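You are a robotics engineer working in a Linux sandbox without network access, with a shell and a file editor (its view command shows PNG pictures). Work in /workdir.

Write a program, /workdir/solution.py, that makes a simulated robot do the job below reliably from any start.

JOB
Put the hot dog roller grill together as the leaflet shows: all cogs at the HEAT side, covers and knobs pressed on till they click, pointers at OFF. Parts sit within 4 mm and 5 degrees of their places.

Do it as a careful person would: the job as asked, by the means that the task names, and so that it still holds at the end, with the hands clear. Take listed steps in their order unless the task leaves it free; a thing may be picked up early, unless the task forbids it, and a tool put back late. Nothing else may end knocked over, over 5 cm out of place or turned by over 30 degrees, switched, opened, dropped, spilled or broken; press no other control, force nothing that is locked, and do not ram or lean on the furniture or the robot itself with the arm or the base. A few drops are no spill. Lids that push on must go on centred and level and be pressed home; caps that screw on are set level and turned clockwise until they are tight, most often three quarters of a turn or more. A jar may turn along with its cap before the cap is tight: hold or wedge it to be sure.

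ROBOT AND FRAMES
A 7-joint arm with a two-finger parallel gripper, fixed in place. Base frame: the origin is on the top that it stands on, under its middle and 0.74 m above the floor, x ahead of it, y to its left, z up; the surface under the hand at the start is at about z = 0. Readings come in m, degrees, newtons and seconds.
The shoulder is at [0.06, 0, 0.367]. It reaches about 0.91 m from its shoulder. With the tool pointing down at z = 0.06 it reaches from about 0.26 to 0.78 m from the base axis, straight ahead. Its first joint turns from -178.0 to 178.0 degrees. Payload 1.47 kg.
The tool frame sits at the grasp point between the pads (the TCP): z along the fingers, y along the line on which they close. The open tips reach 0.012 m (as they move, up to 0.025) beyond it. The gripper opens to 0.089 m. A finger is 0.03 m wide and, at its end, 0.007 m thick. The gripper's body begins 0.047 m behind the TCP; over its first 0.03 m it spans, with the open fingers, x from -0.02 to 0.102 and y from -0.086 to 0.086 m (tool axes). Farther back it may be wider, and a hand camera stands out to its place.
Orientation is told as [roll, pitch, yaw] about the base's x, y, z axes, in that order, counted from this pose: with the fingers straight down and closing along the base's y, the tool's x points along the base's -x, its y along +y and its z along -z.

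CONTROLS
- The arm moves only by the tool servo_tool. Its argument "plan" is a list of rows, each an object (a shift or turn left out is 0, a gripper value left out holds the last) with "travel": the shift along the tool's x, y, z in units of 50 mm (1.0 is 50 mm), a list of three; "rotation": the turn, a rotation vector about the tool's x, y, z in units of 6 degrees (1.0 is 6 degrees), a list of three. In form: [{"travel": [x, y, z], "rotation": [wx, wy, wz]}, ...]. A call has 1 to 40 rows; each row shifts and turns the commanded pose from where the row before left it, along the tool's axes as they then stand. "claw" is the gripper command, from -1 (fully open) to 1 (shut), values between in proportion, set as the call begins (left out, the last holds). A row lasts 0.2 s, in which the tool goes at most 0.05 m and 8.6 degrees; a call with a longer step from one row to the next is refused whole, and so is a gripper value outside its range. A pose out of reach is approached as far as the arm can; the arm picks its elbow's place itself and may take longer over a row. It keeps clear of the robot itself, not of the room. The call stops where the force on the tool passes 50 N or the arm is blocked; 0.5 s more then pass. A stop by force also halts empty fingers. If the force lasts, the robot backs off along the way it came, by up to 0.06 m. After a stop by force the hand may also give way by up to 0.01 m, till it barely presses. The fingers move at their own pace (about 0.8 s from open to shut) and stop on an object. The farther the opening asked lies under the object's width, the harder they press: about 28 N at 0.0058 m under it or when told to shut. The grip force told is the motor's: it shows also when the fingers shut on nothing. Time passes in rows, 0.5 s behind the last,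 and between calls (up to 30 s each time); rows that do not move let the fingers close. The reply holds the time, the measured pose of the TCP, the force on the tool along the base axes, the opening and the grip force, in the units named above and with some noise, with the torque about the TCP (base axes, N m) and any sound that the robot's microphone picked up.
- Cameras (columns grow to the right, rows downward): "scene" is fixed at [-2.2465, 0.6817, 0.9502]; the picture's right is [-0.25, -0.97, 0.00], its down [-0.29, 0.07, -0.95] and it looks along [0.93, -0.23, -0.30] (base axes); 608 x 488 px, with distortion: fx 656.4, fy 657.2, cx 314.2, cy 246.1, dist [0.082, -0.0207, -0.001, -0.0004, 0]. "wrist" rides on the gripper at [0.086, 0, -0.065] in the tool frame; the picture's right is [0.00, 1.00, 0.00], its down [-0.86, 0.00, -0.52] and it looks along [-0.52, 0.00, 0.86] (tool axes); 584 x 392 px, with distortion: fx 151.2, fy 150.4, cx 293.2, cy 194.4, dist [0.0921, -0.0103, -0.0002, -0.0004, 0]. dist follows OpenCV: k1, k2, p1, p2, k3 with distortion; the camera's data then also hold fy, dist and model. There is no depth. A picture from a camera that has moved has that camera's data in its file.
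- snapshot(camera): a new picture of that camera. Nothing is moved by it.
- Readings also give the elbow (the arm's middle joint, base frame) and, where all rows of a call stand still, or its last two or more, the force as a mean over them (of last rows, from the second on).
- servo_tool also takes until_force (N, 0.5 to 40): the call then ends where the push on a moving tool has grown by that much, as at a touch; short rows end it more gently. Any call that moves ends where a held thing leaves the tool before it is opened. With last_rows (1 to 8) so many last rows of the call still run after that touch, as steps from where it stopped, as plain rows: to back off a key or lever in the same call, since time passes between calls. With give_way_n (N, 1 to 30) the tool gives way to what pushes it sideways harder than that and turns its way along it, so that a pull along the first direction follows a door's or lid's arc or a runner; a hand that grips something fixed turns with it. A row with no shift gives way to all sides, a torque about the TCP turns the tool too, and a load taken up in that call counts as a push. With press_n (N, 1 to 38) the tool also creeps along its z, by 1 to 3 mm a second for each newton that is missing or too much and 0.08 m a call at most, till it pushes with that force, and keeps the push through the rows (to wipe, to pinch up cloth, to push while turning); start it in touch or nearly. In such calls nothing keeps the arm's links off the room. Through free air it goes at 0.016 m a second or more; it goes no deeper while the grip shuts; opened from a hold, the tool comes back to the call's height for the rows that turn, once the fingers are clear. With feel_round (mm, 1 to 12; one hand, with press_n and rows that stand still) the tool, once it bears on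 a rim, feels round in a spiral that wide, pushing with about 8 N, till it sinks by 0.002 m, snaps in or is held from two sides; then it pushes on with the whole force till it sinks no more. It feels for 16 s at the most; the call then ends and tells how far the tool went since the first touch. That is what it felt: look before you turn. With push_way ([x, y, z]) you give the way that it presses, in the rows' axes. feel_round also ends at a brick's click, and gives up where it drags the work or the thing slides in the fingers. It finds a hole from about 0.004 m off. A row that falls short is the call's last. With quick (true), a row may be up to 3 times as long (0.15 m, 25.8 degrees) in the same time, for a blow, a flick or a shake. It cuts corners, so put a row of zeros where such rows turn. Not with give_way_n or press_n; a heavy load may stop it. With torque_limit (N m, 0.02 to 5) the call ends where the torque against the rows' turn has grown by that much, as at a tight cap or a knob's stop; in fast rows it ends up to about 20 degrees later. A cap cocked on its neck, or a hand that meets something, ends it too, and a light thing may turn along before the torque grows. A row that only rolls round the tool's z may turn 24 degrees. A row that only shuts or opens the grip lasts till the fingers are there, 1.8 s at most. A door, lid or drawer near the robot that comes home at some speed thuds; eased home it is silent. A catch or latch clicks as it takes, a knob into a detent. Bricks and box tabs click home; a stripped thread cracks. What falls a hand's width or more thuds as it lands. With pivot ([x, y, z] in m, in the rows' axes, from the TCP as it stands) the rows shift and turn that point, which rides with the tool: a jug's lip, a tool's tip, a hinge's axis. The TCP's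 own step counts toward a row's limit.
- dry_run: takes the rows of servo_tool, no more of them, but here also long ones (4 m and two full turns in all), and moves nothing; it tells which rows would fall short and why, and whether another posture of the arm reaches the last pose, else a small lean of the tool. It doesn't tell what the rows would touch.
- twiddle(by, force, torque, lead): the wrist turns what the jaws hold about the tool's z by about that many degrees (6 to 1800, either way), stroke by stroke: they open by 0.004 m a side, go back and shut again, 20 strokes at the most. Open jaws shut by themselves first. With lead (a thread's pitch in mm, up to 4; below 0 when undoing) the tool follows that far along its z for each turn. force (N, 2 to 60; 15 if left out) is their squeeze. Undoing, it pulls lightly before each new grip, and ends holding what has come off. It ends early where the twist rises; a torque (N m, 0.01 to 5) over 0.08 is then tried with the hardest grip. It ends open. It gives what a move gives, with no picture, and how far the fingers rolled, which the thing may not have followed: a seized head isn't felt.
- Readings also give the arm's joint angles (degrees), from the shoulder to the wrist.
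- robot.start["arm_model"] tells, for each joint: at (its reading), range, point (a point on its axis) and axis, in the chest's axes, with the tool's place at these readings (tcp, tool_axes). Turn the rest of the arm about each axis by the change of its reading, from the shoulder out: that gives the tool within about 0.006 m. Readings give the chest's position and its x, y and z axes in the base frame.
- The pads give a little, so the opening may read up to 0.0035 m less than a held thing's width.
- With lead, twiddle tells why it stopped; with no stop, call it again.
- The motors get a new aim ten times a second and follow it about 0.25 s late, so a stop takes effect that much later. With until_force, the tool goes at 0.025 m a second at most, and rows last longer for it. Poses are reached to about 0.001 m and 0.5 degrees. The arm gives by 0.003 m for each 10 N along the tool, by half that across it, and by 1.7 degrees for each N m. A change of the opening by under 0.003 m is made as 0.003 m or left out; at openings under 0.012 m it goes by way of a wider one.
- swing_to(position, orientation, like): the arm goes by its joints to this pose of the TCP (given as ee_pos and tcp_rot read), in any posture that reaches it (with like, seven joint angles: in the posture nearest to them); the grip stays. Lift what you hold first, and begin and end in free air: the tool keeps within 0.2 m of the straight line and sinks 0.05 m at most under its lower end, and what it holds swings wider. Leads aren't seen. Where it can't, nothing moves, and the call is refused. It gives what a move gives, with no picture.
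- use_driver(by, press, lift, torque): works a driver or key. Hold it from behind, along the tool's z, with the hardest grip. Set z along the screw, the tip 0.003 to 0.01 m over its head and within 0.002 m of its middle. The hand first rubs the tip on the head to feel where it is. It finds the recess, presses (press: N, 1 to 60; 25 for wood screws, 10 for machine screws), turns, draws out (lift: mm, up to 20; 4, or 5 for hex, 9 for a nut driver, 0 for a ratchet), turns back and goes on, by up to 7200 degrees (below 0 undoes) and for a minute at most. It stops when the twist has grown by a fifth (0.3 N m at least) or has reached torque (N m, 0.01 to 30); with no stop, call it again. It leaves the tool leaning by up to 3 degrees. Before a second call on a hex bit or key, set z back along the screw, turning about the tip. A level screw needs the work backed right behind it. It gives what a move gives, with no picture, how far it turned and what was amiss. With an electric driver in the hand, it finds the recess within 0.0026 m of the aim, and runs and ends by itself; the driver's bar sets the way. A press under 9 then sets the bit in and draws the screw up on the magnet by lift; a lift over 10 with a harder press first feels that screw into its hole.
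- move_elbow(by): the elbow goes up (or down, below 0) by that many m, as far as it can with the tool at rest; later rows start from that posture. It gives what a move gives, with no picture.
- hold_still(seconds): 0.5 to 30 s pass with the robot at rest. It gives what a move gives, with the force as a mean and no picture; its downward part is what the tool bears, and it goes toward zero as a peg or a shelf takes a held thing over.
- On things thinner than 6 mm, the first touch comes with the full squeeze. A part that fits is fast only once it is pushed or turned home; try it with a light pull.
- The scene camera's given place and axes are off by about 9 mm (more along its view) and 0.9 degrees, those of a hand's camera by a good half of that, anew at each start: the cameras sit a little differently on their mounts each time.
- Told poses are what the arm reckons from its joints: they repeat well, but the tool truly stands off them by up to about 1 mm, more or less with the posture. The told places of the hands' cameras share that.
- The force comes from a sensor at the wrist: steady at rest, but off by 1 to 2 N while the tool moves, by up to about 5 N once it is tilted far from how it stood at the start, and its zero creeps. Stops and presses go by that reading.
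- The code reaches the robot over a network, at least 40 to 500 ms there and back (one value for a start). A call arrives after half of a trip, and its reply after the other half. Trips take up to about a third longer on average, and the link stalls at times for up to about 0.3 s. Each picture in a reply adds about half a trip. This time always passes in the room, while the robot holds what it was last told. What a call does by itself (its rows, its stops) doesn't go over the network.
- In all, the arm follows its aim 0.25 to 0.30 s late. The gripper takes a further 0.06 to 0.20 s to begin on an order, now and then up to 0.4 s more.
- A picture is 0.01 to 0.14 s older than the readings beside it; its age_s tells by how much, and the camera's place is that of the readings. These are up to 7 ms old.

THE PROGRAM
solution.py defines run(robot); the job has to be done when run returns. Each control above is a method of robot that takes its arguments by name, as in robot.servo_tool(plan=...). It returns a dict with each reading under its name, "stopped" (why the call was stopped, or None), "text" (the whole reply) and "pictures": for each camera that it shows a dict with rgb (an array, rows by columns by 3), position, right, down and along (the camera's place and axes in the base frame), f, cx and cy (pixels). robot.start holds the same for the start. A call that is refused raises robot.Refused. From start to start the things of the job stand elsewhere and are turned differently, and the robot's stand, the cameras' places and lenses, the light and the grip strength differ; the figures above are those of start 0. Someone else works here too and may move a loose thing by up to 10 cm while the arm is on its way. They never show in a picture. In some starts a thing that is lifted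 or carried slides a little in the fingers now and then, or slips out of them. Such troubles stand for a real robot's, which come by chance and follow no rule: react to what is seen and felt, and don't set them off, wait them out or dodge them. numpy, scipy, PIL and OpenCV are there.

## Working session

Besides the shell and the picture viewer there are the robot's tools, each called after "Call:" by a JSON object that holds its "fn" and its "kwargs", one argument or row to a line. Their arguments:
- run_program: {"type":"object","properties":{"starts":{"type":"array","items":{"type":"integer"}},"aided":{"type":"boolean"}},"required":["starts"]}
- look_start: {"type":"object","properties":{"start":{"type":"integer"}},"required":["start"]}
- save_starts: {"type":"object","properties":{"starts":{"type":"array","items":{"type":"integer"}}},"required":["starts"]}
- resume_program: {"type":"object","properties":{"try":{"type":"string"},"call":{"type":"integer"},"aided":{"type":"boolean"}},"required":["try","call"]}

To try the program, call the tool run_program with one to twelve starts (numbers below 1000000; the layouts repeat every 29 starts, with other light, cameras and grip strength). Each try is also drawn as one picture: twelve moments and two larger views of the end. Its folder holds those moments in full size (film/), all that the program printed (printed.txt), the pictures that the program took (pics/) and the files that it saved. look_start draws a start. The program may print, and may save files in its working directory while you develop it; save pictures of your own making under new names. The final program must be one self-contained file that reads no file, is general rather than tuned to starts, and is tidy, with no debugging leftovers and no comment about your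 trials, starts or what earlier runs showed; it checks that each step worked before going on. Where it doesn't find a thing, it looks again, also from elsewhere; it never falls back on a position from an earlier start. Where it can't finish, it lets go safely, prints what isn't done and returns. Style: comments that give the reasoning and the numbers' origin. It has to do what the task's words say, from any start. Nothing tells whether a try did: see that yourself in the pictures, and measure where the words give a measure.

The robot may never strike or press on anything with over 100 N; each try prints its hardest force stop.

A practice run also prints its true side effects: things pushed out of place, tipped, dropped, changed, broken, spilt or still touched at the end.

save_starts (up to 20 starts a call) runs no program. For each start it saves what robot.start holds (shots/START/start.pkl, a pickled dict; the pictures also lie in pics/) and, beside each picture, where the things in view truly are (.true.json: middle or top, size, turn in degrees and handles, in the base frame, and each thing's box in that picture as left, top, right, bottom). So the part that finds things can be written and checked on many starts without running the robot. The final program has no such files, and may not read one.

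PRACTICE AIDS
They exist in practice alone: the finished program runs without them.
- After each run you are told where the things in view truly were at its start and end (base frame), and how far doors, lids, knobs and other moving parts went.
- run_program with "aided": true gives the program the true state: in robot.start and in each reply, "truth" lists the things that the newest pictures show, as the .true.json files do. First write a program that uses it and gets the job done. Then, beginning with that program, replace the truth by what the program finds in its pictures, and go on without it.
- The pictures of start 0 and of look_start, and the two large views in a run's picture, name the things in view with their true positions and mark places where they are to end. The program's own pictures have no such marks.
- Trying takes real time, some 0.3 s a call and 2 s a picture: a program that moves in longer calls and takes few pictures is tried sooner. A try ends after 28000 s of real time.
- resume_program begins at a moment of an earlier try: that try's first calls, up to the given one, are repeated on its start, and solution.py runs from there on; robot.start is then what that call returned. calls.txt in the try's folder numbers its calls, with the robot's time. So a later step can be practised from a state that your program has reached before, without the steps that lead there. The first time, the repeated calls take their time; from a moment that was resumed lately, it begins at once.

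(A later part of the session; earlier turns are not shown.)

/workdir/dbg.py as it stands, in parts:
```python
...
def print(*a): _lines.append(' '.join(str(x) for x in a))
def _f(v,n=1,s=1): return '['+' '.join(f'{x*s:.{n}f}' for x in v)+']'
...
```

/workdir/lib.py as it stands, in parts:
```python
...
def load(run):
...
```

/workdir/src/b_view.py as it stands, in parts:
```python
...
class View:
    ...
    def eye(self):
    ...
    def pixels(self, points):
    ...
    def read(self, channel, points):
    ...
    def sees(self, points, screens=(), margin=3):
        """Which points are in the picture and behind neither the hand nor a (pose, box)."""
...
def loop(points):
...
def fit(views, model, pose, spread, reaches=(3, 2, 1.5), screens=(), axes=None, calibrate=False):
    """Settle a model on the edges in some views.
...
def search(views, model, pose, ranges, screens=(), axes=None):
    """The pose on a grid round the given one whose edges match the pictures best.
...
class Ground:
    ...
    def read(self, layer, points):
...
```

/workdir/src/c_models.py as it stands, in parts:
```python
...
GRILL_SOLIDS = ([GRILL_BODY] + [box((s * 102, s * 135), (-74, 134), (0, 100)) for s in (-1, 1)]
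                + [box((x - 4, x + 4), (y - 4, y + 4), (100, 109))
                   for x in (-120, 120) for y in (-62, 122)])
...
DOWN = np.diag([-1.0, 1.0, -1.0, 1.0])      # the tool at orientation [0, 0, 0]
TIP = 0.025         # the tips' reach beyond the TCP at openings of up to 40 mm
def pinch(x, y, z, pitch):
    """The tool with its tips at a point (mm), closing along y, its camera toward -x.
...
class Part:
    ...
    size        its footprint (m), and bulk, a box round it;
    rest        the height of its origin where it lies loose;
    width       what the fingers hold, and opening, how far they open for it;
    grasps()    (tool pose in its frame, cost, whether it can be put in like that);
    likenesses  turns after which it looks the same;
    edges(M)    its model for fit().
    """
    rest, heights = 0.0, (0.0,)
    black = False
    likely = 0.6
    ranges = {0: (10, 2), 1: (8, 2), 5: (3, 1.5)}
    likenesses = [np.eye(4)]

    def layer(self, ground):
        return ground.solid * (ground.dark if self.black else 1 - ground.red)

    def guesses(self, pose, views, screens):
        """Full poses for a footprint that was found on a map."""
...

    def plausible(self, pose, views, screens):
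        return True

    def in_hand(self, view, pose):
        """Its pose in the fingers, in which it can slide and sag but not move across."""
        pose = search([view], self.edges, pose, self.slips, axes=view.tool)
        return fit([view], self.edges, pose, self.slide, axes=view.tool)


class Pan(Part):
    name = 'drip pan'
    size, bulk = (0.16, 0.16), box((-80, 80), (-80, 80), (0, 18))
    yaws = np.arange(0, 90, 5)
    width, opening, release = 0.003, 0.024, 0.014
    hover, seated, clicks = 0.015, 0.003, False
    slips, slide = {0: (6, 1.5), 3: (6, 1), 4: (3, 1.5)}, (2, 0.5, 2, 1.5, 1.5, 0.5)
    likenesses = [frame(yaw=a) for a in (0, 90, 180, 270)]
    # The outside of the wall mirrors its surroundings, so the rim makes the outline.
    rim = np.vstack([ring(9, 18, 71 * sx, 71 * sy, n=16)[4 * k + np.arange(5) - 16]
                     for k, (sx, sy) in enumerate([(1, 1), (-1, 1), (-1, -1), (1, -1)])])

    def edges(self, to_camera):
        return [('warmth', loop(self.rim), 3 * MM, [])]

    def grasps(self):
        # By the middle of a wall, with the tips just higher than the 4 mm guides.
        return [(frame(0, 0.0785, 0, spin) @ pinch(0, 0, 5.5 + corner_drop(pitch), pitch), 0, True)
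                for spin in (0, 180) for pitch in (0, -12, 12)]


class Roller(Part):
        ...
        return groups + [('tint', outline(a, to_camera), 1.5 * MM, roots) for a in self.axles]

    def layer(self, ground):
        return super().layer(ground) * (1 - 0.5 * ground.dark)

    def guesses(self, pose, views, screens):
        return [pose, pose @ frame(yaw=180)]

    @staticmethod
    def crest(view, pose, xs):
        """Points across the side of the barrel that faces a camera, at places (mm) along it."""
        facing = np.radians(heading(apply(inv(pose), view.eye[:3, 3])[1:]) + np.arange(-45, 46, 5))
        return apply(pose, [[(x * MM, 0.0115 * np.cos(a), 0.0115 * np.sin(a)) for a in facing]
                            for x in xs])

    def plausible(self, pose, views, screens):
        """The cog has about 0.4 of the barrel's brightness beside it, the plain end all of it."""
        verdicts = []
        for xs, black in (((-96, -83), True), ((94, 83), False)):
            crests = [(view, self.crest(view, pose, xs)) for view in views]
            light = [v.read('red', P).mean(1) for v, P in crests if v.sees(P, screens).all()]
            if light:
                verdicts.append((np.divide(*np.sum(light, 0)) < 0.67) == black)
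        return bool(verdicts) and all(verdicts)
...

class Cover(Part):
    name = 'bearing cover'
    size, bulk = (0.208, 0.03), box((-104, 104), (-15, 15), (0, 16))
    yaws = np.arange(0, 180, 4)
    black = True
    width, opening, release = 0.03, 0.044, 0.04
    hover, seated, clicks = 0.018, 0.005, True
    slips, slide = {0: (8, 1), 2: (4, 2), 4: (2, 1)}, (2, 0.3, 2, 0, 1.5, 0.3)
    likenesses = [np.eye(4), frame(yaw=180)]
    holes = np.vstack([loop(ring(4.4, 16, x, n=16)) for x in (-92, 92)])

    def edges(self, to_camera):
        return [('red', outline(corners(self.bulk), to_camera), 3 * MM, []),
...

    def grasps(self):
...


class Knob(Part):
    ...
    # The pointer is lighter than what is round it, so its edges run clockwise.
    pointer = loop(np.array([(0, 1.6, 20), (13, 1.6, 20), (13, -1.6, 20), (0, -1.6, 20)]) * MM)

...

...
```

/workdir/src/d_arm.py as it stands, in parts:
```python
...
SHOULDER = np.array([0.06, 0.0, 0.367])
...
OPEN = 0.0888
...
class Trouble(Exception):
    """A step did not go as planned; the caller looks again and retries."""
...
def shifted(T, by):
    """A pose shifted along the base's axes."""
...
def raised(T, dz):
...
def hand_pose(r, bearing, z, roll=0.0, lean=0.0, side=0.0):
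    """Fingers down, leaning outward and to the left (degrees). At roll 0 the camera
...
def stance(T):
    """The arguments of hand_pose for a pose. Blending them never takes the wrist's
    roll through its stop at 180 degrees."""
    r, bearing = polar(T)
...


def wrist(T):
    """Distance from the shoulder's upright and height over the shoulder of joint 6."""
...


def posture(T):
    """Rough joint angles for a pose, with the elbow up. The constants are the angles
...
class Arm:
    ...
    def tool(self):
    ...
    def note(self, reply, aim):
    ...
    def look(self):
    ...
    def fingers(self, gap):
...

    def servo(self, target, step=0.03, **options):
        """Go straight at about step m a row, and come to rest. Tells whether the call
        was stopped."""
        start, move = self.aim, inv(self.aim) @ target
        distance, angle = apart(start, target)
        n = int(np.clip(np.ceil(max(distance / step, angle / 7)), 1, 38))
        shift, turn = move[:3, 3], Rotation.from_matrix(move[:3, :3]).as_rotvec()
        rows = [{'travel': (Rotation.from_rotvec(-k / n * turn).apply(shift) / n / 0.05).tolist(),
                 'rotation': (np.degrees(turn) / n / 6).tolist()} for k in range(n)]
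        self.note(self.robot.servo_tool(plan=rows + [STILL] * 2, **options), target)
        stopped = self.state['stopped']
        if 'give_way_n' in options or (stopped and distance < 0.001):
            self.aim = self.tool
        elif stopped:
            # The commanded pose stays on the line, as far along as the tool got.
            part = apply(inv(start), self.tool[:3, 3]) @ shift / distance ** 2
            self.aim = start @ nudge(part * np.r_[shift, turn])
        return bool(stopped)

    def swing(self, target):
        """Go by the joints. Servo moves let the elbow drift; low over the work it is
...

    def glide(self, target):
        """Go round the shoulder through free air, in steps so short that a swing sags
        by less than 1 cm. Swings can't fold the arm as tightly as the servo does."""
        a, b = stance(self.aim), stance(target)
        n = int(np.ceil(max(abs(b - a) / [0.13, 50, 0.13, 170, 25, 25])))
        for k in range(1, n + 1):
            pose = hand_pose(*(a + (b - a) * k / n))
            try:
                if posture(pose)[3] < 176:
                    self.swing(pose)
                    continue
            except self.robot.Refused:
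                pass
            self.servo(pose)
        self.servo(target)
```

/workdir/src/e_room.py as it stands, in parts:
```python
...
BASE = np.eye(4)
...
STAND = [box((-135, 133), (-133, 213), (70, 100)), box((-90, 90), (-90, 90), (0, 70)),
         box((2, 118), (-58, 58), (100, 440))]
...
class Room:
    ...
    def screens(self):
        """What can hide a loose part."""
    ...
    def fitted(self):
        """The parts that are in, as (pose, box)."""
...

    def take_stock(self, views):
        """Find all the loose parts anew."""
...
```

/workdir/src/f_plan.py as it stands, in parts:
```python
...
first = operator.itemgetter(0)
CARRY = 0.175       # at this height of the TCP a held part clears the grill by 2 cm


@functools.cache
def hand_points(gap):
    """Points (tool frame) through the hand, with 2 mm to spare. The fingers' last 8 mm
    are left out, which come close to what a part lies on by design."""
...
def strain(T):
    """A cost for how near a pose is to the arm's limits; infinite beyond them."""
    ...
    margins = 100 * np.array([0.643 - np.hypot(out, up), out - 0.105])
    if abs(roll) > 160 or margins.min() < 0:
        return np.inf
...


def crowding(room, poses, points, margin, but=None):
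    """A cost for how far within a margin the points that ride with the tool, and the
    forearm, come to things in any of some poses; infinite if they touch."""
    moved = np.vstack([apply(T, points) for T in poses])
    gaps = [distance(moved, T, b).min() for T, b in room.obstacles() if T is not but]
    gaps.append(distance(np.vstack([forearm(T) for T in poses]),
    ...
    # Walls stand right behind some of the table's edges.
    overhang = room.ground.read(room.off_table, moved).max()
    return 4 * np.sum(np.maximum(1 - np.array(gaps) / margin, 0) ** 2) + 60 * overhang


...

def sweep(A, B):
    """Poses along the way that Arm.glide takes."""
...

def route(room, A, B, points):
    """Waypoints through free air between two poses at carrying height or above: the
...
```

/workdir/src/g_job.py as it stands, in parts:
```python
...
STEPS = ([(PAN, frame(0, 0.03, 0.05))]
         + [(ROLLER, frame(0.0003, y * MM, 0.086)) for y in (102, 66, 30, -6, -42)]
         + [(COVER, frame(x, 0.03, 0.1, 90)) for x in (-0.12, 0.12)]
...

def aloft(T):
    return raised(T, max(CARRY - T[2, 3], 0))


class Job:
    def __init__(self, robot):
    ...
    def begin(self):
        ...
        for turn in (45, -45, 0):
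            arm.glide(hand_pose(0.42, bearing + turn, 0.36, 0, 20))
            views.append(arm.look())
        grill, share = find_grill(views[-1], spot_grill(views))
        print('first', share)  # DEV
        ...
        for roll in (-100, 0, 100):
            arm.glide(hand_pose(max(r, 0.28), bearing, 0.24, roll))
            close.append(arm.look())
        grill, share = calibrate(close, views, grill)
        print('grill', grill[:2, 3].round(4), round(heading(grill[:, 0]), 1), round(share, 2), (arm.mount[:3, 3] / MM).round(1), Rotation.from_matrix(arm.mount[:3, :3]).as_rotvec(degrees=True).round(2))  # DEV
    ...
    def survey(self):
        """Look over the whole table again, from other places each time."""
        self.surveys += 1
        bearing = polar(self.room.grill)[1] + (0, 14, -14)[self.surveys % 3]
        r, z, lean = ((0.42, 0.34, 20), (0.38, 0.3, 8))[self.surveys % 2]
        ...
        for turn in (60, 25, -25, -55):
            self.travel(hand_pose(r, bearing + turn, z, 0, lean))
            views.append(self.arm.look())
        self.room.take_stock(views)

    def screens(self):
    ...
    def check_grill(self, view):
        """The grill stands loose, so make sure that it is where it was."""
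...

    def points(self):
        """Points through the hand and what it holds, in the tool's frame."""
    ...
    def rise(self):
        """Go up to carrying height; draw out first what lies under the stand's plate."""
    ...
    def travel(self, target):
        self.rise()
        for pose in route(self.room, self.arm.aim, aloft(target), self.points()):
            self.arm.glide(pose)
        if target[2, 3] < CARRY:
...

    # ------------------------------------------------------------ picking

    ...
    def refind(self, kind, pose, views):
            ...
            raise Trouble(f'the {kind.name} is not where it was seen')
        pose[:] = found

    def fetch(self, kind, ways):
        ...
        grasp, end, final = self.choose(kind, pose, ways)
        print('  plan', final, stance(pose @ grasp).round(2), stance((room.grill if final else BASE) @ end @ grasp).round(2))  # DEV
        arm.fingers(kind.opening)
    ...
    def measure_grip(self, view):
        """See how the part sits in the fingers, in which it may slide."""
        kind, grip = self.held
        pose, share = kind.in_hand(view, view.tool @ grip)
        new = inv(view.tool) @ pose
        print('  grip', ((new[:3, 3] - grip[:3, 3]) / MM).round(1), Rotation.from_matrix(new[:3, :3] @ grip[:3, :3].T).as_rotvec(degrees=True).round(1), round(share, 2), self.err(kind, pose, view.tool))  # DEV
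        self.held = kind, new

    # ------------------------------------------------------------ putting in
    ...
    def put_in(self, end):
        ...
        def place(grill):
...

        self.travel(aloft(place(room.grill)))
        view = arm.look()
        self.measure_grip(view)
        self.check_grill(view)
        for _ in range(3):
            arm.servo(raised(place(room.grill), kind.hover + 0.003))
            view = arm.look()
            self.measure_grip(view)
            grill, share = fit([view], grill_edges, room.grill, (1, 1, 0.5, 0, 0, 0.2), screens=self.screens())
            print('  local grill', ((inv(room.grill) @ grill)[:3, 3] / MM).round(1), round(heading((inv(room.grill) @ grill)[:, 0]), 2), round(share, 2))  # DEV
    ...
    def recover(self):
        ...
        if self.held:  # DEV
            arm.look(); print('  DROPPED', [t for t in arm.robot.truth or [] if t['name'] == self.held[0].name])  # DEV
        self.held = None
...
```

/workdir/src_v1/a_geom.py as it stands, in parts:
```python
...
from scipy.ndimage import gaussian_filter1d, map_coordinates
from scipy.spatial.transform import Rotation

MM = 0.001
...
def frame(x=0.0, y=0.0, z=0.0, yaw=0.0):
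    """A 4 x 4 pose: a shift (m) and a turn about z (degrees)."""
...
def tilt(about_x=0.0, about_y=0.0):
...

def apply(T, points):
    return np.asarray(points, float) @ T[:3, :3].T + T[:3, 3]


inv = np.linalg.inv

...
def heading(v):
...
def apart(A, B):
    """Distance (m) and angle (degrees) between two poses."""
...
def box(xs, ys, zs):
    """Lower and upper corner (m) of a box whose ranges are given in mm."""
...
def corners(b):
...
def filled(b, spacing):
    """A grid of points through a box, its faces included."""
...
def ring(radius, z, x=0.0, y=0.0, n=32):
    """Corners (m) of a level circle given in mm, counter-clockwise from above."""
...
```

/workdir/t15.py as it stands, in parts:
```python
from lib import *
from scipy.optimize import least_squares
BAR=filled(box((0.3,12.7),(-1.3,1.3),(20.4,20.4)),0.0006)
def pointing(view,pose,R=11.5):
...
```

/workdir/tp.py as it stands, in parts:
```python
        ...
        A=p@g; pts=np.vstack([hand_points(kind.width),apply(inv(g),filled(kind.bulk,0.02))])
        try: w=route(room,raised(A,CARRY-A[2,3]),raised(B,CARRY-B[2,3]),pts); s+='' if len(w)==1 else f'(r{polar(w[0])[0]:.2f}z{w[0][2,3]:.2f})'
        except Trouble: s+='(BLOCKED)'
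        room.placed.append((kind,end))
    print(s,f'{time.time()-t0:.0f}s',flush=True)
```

```bash
cd /workdir && python3 - <<'E'
p='src/a_geom.py'; s=open(p).read()
s=s.replace("from scipy.spatial","from scipy.optimize import least_squares\nfrom scipy.spatial")
s=s.replace('''def apply(T, points):
    return np.asarray(points, float) @ T[:3, :3].T + T[:3, 3]
''','''def apply(T, points):
    """Points moved by a pose, or by each of a stack of poses."""
    shift = T[:3, 3] if T.ndim == 2 else T[:, None, :3, 3]
    return np.asarray(points, float) @ T[..., :3, :3].swapaxes(-1, -2) + shift
''')
open(p,'w').write(s)

p='src/c_models.py'; s=open(p).read()
s=s.replace('''    def in_hand(self, view, pose):
        """Its pose in the fingers, in which it can slide and sag but not move across."""
        pose = search([view], self.edges, pose, self.slips, axes=view.tool)
        return fit([view], self.edges, pose, self.slide, axes=view.tool)
''','''    def refine(self, pose, views, screens):
        return pose

    def in_hand(self, view, pose, screens):
        """Its pose in the fingers, in which it can slide but not move across."""
        pose = search([view], self.edges, pose, self.slips, screens, view.tool)
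        return fit([view], self.edges, pose, self.slide, screens=screens, axes=view.tool)
''')
s=s.replace("hover, seated, clicks = 0.015, 0.003, False","hover, seated, clicks = 0.03, 0.009, False")
s=s.replace("slips, slide = {0: (6, 1.5), 3: (6, 1), 4: (3, 1.5)}, (2, 0.5, 2, 1.5, 1.5, 0.5)","slips, slide = {0: (8, 1)}, (2, 0, 0, 0, 0, 0)\n    sag = 0.02")
s=s.replace("    black = False\n","    black, sag = False, 0.0\n")
s=s.replace('''        return [('warmth', loop(self.rim), 3 * MM, [])]
''','''        return [('tint', loop(self.rim), 3 * MM, [])]

    def in_hand(self, view, pose, screens):
        # Its far side sags, and comes level again when it is set down.
        far = [(view.tool, box((-200, 200), (s * 70, s * 200), (-30, 80))) for s in (-1, 1)]
        return super().in_hand(view, pose, screens + far)
''')
a=s.index("    @staticmethod\n    def crest"); b=s.index("    def plausible(self, pose, views, screens):\n        \"\"\"The cog")
s=s[:a]+'''    @staticmethod
    def crest(view, pose, xs, radius=11.5):
        """Points across the side that faces a camera, at places (mm) along the axis."""
        facing = np.radians(heading(apply(inv(pose), view.eye[:3, 3])[1:]) + np.arange(-45, 46, 5))
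        return apply(pose, MM * np.array(
            [[(x, radius * np.cos(a), radius * np.sin(a)) for a in facing] for x in xs]))

'''+s[b:]
a=s.index("    def in_hand(self, view, pose):\n        \"\"\"Find where"); b=s.index("class Cover")
s=s[:a]+'''    def in_hand(self, view, pose, screens):
        """Find where the shine ends under the camera: on the axle, at its chamfer, and on the
        barrel, at its chamfer or the cog. Unlike outlines, that needs no plain background."""
        outward = np.sign(apply(inv(pose), view.eye[:3, 3])[0])
        s = np.arange(-6, 6, 0.1)
        light = sum(view.read('red', self.crest(view, pose, outward * (end + s), radius)).mean(1)
                    for end, radius in ((116.7, 4), (99.3 if outward > 0 else 90, 11.5)))
        fall = -gaussian_filter1d(light, 4, order=1, mode='nearest')
        # Together they fall by over 40 levels a millimetre.
        return pose @ frame(outward * s[fall.argmax()] * MM), min(fall.max() / 4, 1)

    def grasps(self):
        # Off the middle, which brings the near end under the camera.
        return [(frame(yaw=spin) @ pinch(-off, 0, -depth, pitch), 7 - depth + (off - 16) / 6, True)
                for spin in (0, 180) for pitch in (0, -10, 12, 24) for depth in (7, 4) for off in (16, 28)]


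'''+s[b:]
a=s.index("    def in_hand(self, view, pose):\n        pose = search([view], self.edges, pose, {2: (5, 1), 5"); b=s.index("    def layer(self, ground):\n        \"\"\"Dark patches")
s=s[:a]+'''    def pointing(self, view, pose):
        """How many degrees the pointer is turned from a pose, and the share of the top's
        contrast that this explains. Blur skews the short bar in a slanted view, so a
        blurred bar is fitted to the pixels."""
        mask = np.zeros(view.rgb.shape[:2], np.uint8)
        cv2.fillConvexPoly(mask, view.pixels(apply(pose, ring(11.5, 20))).round().astype(np.int32), 1)
        at, light = np.argwhere(mask)[:, ::-1], view.channels['red'][mask > 0]

        def misfit(p):
            x, y, yaw, blur = p
            uv = view.pixels(apply(pose @ frame(x * MM, y * MM, 0, yaw), self.bar))
            bar = np.exp(-((at[:, None] - uv) ** 2).sum(-1) / (2 * blur ** 2)).sum(1)
            A = np.c_[bar, np.ones(len(at)), at - at.mean(0)]
            return A @ np.linalg.lstsq(A, light, rcond=None)[0] - light

        best = least_squares(misfit, [0, 0, 0, 1.0], x_scale=[1, 1, 5, 0.3])
        return best.x[2], 1 - best.fun.var() / light.var()

    def refine(self, pose, views, screens):
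        top = apply(pose, ring(13, 20.5))
        fits = [self.pointing(v, pose) for v in views if v.sees(top, screens).all()]
        print('    pointing', np.round(fits, 2).tolist())  # DEV
        turns = [turn for turn, explained in fits if explained > 0.85]
        return pose @ frame(yaw=np.mean(turns)) if turns else pose

    def in_hand(self, view, pose, screens):
        pose = search([view], self.edges, pose, {2: (5, 1)}, screens)
        return fit([view], self.edges, pose, (0.7, 0.7, 2, 0, 0, 0), screens=screens)

'''+s[b:]
s=s.replace("    pointer = loop(","    bar = filled(box((0.3, 12.7), (-1.3, 1.3), (20.4, 20.4)), 0.6 * MM)[::2]\n    pointer = loop(")
open(p,'w').write(s)

p='src/d_arm.py'; s=open(p).read()
s=s.replace('''def wrist(T):''','''def moved(T, r, bearing, roll):
    """A pose brought to another place round the shoulder, with the tool's tilt as it is,
    so that a held part stays level."""
    return hand_pose(r, bearing, T[2, 3], roll) @ inv(hand_pose(*stance(T)[:4])) @ T


def sweep(A, B, steps=(0.02, 3, 0.02, 10, 10)):
    """Poses from A to B round the shoulder, at most so far apart in distance, bearing,
    height, roll and tilt. The roll never passes the wrist's stop at 180 degrees."""
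    a, b = (np.r_[stance(T)[:4], Rotation.from_matrix(
        (inv(hand_pose(*stance(T)[:4])) @ T)[:3, :3]).as_rotvec(degrees=True)] for T in (A, B))
    s = np.linspace(a, b, int(max(abs(b - a) / np.r_[steps, steps[4], steps[4]])) + 2)
    poses = np.tile(np.eye(4), (len(s), 1, 1))
    poses[:, :3, :3] = (Rotation.from_rotvec(np.outer(s[:, 1] + 180 - s[:, 3], [0, 0, 1]), degrees=True)
                        .as_matrix() @ DOWN[:3, :3] @ Rotation.from_rotvec(s[:, 4:], degrees=True).as_matrix())
    bearing = np.radians(s[:, 1])
    poses[:, :3, 3] = np.c_[SHOULDER[:2] + s[:, :1] * np.c_[np.cos(bearing), np.sin(bearing)], s[:, 2]]
    return poses


def wrist(T):''')
s=s.replace('''    """The arguments of hand_pose for a pose. Blending them never takes the wrist's
    roll through its stop at 180 degrees."""''','''    """The arguments of hand_pose for a pose."""''')
s=s.replace('''    def servo(self, target, step=0.03, **options):
        """Go straight at about step m a row, and come to rest. Tells whether the call
        was stopped."""
''','''    def servo(self, target, step=0.03, **options):
        """Go straight at about step m a row, and come to rest. Close to the shoulder the
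        arm can only fold far enough with its elbow out to one side."""
        for _ in range(2):
            self.run_rows(target, step, options)
            if not any(key.startswith('out of reach') for key in self.state):
                return
            self.aim = self.tool
            if self.state['joint angles'][3] < 170:
                break
            self.note(self.robot.move_elbow(by=-0.08), self.aim)
        raise Trouble('the arm fell short')

    def run_rows(self, target, step, options):
''')
s=s.replace("        return bool(stopped)\n","")
a=s.index("    def glide(")
s=s[:a]+'''    def glide(self, target):
        """Go round the shoulder through free air, in steps so short that a swing sags by
        under 1 cm, or half of that with a part. Swings can't fold the arm as tightly as
        the servo does."""
        steps = (0.08, 30, 0.13, 45, 15) if self.width else (0.13, 50, 0.13, 110, 25)
        for pose in sweep(self.aim, target, steps)[1:]:
            try:
                if posture(pose)[3] < 176:
                    self.swing(pose)
                    continue
            except self.robot.Refused:
                pass
            self.servo(pose)
'''
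open(p,'w').write(s)

p='src/f_plan.py'; s=open(p).read()
s=s.replace('''    if abs(roll) > 160 or margins.min() < 0:''','''    # Folded that tightly, the elbow goes out to the side, which uses up some of the roll.
    if abs(roll) > (160 if np.hypot(out, up) > 0.14 else 110) or margins.min() < 0:''')
s=s.replace("    moved = np.vstack([apply(T, points) for T in poses])\n    gaps = [distance(moved,","    points = apply(np.asarray(poses), points)\n    gaps = [distance(points,")
s=s.replace("room.off_table, moved)","room.off_table, points)")
a=s.index("def sweep(")
s=s[:a]+'''def at_height(T, z):
    return raised(T, z - T[2, 3])


def best_route(room, routes, points):
    """Of some (cost, waypoints), the waypoints that are cheapest with crowding added."""
    best, least = None, np.inf
    for cost, way in sorted(routes, key=first):
        if cost < least:
            poses = np.vstack([sweep(*leg) for leg in itertools.pairwise(way)])
            cost += crowding(room, poses, points, 0.02)
            if cost < least and all(strain(T) < np.inf for T in poses):
                best, least = way, cost
    return best


def high_routes(A, B):
    """The direct way at carrying height or above, and ways by an arc nearer to the robot
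    or higher up."""
    A, B = aloft(A), aloft(B)
    yield 0, [A, B]
    for r, z in itertools.product((0.45, 0.36, 0.28), (CARRY, 0.24, 0.34)):
        arc = [hand_pose(r, s[1], z, s[3]) for s in (stance(A), stance(B))]
        yield 0.5 + 10 * (z - CARRY), [A, *arc, B]


def low_routes(room, A, B, points, load):
    """Ways for a part, whose points are the load, that keep low and over bare table for as
    long as they can, so that little harm is done if it slips."""
    heights = room.heights()
    a, b = stance(A), stance(B)
    vias = itertools.product(np.arange(0.25, 0.66, 0.1), np.linspace(a[1], b[1], 5), (a[3], b[3]))
    for corners_ in [[A, B]] + [[A, moved(B, *via), B] for via in vias]:
        legs = [sweep(*leg) for leg in itertools.pairwise(corners_)]
        poses = np.vstack(legs)
        at = apply(poses, points)
        needed = poses[:, 2, 3] + (room.ground.read(heights, at) + 0.015 - at[..., 2]).max(1)
        # It goes up only once, just before it has to.
        low, high = max(needed[0], A[2, 3]), max(needed.max(), A[2, 3], B[2, 3])
        k = np.argmax(np.append(needed[1:] > low + 0.004, True))
        ends = np.cumsum([len(leg) for leg in legs]) - 1
        way = ([at_height(poses[i], low) for i in [0, *ends[ends < k], k]]
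               + [at_height(poses[i], high) for i in [k, *ends[ends > k]]])
        at = apply(poses, load)
        travel = np.linalg.norm(np.diff(at, axis=0), axis=-1).mean(1)
        under = room.ground.read(heights, at[1:]).mean(1) - heights.min()
        yield 5 * np.sum(travel * (1 + 60 * under + (np.arange(len(travel)) >= k))), way
'''
s=s.replace('''CARRY = 0.175       # at this height of the TCP a held part clears the grill by 2 cm
''','''CARRY = 0.175       # at this height of the TCP a held part clears the grill by 2 cm


def aloft(T):
    return raised(T, max(CARRY - T[2, 3], 0))
''')
open(p,'w').write(s)

p='src/e_room.py'; s=open(p).read()
s=s.replace('''    def take_stock(self''','''    def heights(self):
        """A map of how high things may be, with 16 mm to spare round them. Anywhere a small
        part may have been put, and what isn't bare may be a roller's cog in the cradle.
        The leaflet and the arm's column are too high to pass over."""
        ground = self.ground
        heights = np.where(cv2.blur(1.0 * ground.bare, (3, 3)) > 0.5, 0.022, 0.04)
        for T, b in [(self.grill, b) for b in GRILL_SOLIDS] + self.fitted() + [(BASE, STAND[0])]:
            points = apply(T, corners(b))
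            outline_ = cv2.convexHull(((points[:, :2] - ground.origin) / ground.cell)[:, ::-1].round().astype(np.int32))
            heights = np.maximum(heights, cv2.fillConvexPoly(0 * heights, outline_, points[:, 2].max()))
        return cv2.dilate(heights, cv2.getStructuringElement(cv2.MORPH_ELLIPSE, (9, 9)))

    def take_stock(self''')
open(p,'w').write(s)

p='src/g_job.py'; s=open(p).read()
s=s.replace('''def aloft(T):
    return raised(T, max(CARRY - T[2, 3], 0))


''','')
a=s.index("    def points(self):"); b=s.index("    # ------------------------------------------------------------ picking")
s=s[:a]+'''    def load(self, sag=True):
        """Points through what the hand holds, in the tool's frame."""
        if not self.held:
            return np.zeros((0, 3))
        kind, grip = self.held
        return apply(grip, filled(kind.bulk - np.outer([sag, 0], [0, 0, kind.sag]), 0.02))

    def way_out(self, points):
        """Where to go up from; what lies under the stand's plate is drawn out first."""
        start = self.arm.aim
        ways = [(0, start)]
        for yaw, length in itertools.product(range(0, 360, 45), (0.02, 0.05)):
            way = frame(yaw=heading(start[:, 0]) + yaw)[:3, 0]
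            ways.append((3 + 30 * length, shifted(start, way * length)))
        best, least = start, np.inf
        for cost, T in sorted(ways, key=first):
            if cost < least:
                poses = np.vstack([sweep(start, T)[1:], sweep(T, aloft(T))])
                cost += strain(aloft(T)) + crowding(self.room, poses, points, 0.008)
                if cost < least:
                    best, least = T, cost
        return best

    def travel(self, target):
        """Go to a pose, leaving and arriving upright."""
        arm, room = self.arm, self.room
        hand = hand_points(round(arm.gap, 3))
        start = self.way_out(np.vstack([hand, self.load(sag=False)]))
        if start is not arm.aim:
            print('  draw out', ((start - arm.aim)[:3, 3] / MM).round())  # DEV
            arm.servo(start, 0.01)
        # The tips stand 8 mm beyond the hand's points.
        points = np.vstack([hand, self.load(), [[0, 0, TIP]]])
        way = self.held and best_route(room, low_routes(room, start, target, points, self.load()), points)
        if self.held: print('  route', way and [tuple(float(x) for x in stance(T)[:4].round(2)) for T in way])  # DEV
        way = way or best_route(room, high_routes(start, target), points)
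        if not way:
            raise Trouble('the way is blocked')
        for pose in way + [target]:
            distance, angle = apart(arm.aim, pose)
            if angle > 1 or np.hypot(*(pose - arm.aim)[:2, 3]) > 0.005:
                arm.glide(pose)
            elif distance > 0.0005 or pose is target:
                arm.servo(pose, 0.02 if self.held else 0.03)
        if np.any(np.greater(apart(arm.tool, target), (0.004, 2))):
            raise Trouble('the arm fell short')

'''+s[b:]
s=s.replace("        pose[:] = found\n","        pose[:] = kind.refine(found, views, self.room.screens())\n")
s=s.replace("pose, share = kind.in_hand(view, view.tool @ grip)","pose, share = kind.in_hand(view, view.tool @ grip, self.room.screens() + self.room.fitted())")
s=s.replace("        self.held = kind, new\n","        if share > 0.4:\n            self.held = kind, new\n")
s=s.replace('''        self.travel(aloft(place(room.grill)))
        view = arm.look()
        self.measure_grip(view)
        self.check_grill(view)
        for _ in range(3):
''','''        self.travel(raised(place(room.grill), kind.hover + 0.003))
        for _ in range(3):
''')
s=s.replace("            grill, share = fit([view], grill_edges, room.grill, (1, 1","            self.check_grill(view)\n            grill, share = fit([view], grill_edges, room.grill, (1, 1")
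s=s.replace("        self.rise()\n        arm.fingers(OPEN)\n","")
s=s.replace("        self.surveys += 1\n","        self.surveys += 1\n")
s=s.replace("            self.travel(hand_pose(r, bearing + turn, z, 0, lean))\n","            self.travel(hand_pose(r, bearing + turn, z, 0, lean))\n            if self.arm.gap < 0.08:\n                self.arm.fingers(OPEN)\n")
s=s.replace('''            arm.glide(hand_pose(0.42, bearing + turn, 0.36, 0, 20))
''','''            arm.glide(hand_pose(0.42, bearing + turn, 0.36, 0, 20))
            arm.servo(arm.aim)
''').replace('''            arm.glide(hand_pose(max(r, 0.28), bearing, 0.24, roll))
''','''            arm.glide(hand_pose(max(r, 0.28), bearing, 0.24, roll))
            arm.servo(arm.aim)
''')
s=s.replace('''            arm.look(); print('  DROPPED', [t for t in arm.robot.truth or [] if t['name'] == self.held[0].name])  # DEV''','''            _drop(self)  # DEV''')
s=s.replace("stance(pose @ grasp).round(2), stance((room.grill if final else BASE) @ end @ grasp).round(2))","_f(stance(pose @ grasp), 2), _f(stance((room.grill if final else BASE) @ end @ grasp), 2))")
s=s.replace("frame(0.0003, y * MM","frame(0.0004, y * MM")
open(p,'w').write(s)
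E
cat >> dbg.py <<'E'
def _drop(job):
    arm=job.arm; k,g=job.held; p=(arm.tool@g)[:3,3]; arm.robot.hold_still(seconds=1); arm.look()
    T=sorted([t for t in arm.robot.truth or [] if t['name']==k.name],key=lambda t:np.hypot(*(t['centre']-p)[:2]))
    print('  DROPPED',k.name,'from',_f(p,0,1000),'grill frame',_f(apply(inv(job.room.grill),p),0,1000),[(t['centre'],t['yaw'],t['tilt'],t['foot_top_z']) for t in T[:2]])
E
sh build.sh; python3 - <<'E'
s=open('/workdir/tp.py').read()
a=s.index("        try: w=route("); b=s.index("        room.placed.append((kind,end))")
s=s[:a]+'''        load=apply(inv(g),filled(kind.bulk-np.outer([1,0],[0,0,kind.sag]),0.02)); pts=np.vstack([pts,load]); A=raised(A,0.02); B=raised(B,kind.hover)
        w=best_route(room,low_routes(room,A,B,pts,load),pts)
        if w: s+=f'(n{len(w)} {w[0][2,3]*1000:.0f}>{w[-1][2,3]*1000:.0f})'
        else: s+='(HIGH)' if best_route(room,high_routes(A,B),pts) else '(BLOCKED)'
'''+s[b:]
open('/workdir/tp.py','w').write(s)
E
(python3 tp.py 0 1 2 3 4 5 6 7 > /tmp/a.txt &  python3 tp.py 9 10 12 21 22 23 26 28 > /tmp/b.txt; wait); cat /tmp/a.txt /tmp/b.txt
```

```text
0: 0.0(n5 106>175) 0.7(n5 86>155) 4.9(n4 86>155) 4.8(n5 146>155) 4.4(n4 86>150) 6.9(n5 85>158) 1.3(n5 85>154) [over PARK [  0.74   9.75 -11.4 ] 0.60](n4 85>85) 0.3(n5 82>120) 0.9(n5 82>126) 32s
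1: 0.0(n4 111>174) 0.6(n5 86>155) 5.1(n5 146>155) 4.5(n5 125>155) 4.4(n5 86>155) 5.1(n5 146>155) 0.1(n5 85>154) 0.1(n5 85>154) 7.4(n5 84>144) 5.0(n5 86>162) 29s
2: 0.1(n5 106>175) 0.6(n5 146>155) 5.0(n4 86>155) 4.3(n5 86>155) 4.8(n4 146>146) 4.5(n5 146>155) 0.2(n5 85>154) 1.7(n5 85>154) 0.4(n5 82>143) 6.1(n5 86>162) 28s
3: 0.0(n5 106>174) 0.6(n4 140>155) 4.9(n4 146>146) 4.5(n4 146>155) 4.6(n4 146>146) 4.8(n5 146>155) 0.1(n5 85>154) 6.0(n5 89>158) 3.5(n5 85>112) 4.6(n5 86>162) 31s
4: 0.1(n5 166>175) 0.9(n4 86>155) 4.4(n5 86>155) 4.5(n5 86>152) 4.9(n5 86>155) 3.7(n5 86>155) 0.1(n5 85>154) 0.1(n5 85>154) 0.3(n5 83>159) 12.8<-11,-10;-14,6,z31>(n5 86>162) 35s
5: 0.1(n5 106>174) 0.8(n5 86>155) 4.6(n5 146>155) 4.5(n4 146>146) 4.4(n4 146>146) 4.0(n5 86>155) 0.1(n5 85>154) 0.1(n5 85>154) 7.3(n5 86>138) 0.3(n5 83>158) 26s
6: 0.2(n4 106>175) 0.8(n5 86>155) 4.8(n4 86>155) 4.5(n5 86>155) 4.3(n5 86>155) 7.7(n4 85>155) 0.1(n5 85>154) 0.2(n5 85>154) 8.6(n5 85>161) 5.4(n5 85>161) 39s
7: 0.0(n5 106>175) 0.6(n5 146>155) 4.9(n4 86>155) 4.4(n5 86>155) 4.7(n4 146>148) 4.7(n5 146>155) 0.1(n5 85>154) [over PARK [ 0.78 23.53  4.73] 0.65](BLOCKED) 0.6(n5 82>158) 2.5(n5 82>158) 43s
9: 0.1(n5 106>175) 0.7(n5 86>155) 4.8(n5 146>155) 4.8(n5 86>155) 4.1(n5 86>155) 8.5(n4 145>156) 0.1(n4 85>154) 0.1(n5 85>154) 16.1<-14,10;-16,-6,z35>(n5 90>158) 1.5(n5 82>159) 30s
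10: 0.0(n5 106>175) 0.5(n5 86>155) 5.0(n4 146>146) 4.8(n4 146>146) 4.5(n4 146>155) 7.3(n4 85>156) 0.1(n5 85>154) [over PARK [  0.77  16.09 -12.55] 0.65](n3 91>91) 0.4(n5 83>98) 0.8(n5 82>158) 32s
12: 0.1(n5 166>175) 1.0(n4 86>155) 4.9(n5 86>155) 4.8(n5 86>155) 4.8(n5 86>155) 4.7(n4 86>155) 0.1(n5 85>154) 0.2(n5 143>154) 0.3(n5 83>158) [knob none 17] 26s
21: 0.0(n5 106>175) 0.6(n5 86>155) 5.0(n4 146>146) 4.6(n5 86>150) 4.7(n5 86>155) 5.1(n4 146>155) 0.1(n5 85>154) [over PARK [ 0.75 14.96 -1.15] 0.65](n4 85>85) 0.5(n5 83>98) [knob none 564] 29s
22: 0.1(n5 106>175) 0.1(n5 86>155) 5.0(n4 86>155) 4.7(n5 86>155) 4.2(n5 86>155) 9.5<-3,-35;-0,-0,z15>(n5 83>160) 0.1(n5 85>154) 2.9(n5 87>156) 5.5(n5 84>128) 0.9(n5 82>114) 43s
23: 0.1(n4 106>175) 0.7(n5 86>155) 5.0(n5 146>155) 4.6(n5 146>155) 4.1(n5 86>155) 5.1(n4 86>155) 0.1(n5 85>154) [over PARK [ 0.74 11.5   9.63] 0.65](n3 85>85) 0.3(n5 82>144) 1.1(n5 83>158) 33s
26: 0.0(n5 106>175) 0.6(n5 86>155) 4.8(n4 86>155) 4.3(n4 86>155) 4.9(n5 86>155) 4.3(n5 86>155) 0.1(n5 85>154) 0.2(n5 85>154) 12.3<20,0;-9,-18,z31>(n5 86>162) 8.9(n5 86>162) 37s
28: 0.0(n5 106>175) 0.7(n5 146>155) 5.0(n5 104>155) 4.6(n5 119>155) 4.6(n5 134>155) 8.8(n4 87>155) 1.0(n5 85>154) [over PARK [ 0.71 13.01 -7.46] 0.55](n4 85>85) 0.8(n5 82>116) 7.7(n5 86>162) 46s
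```

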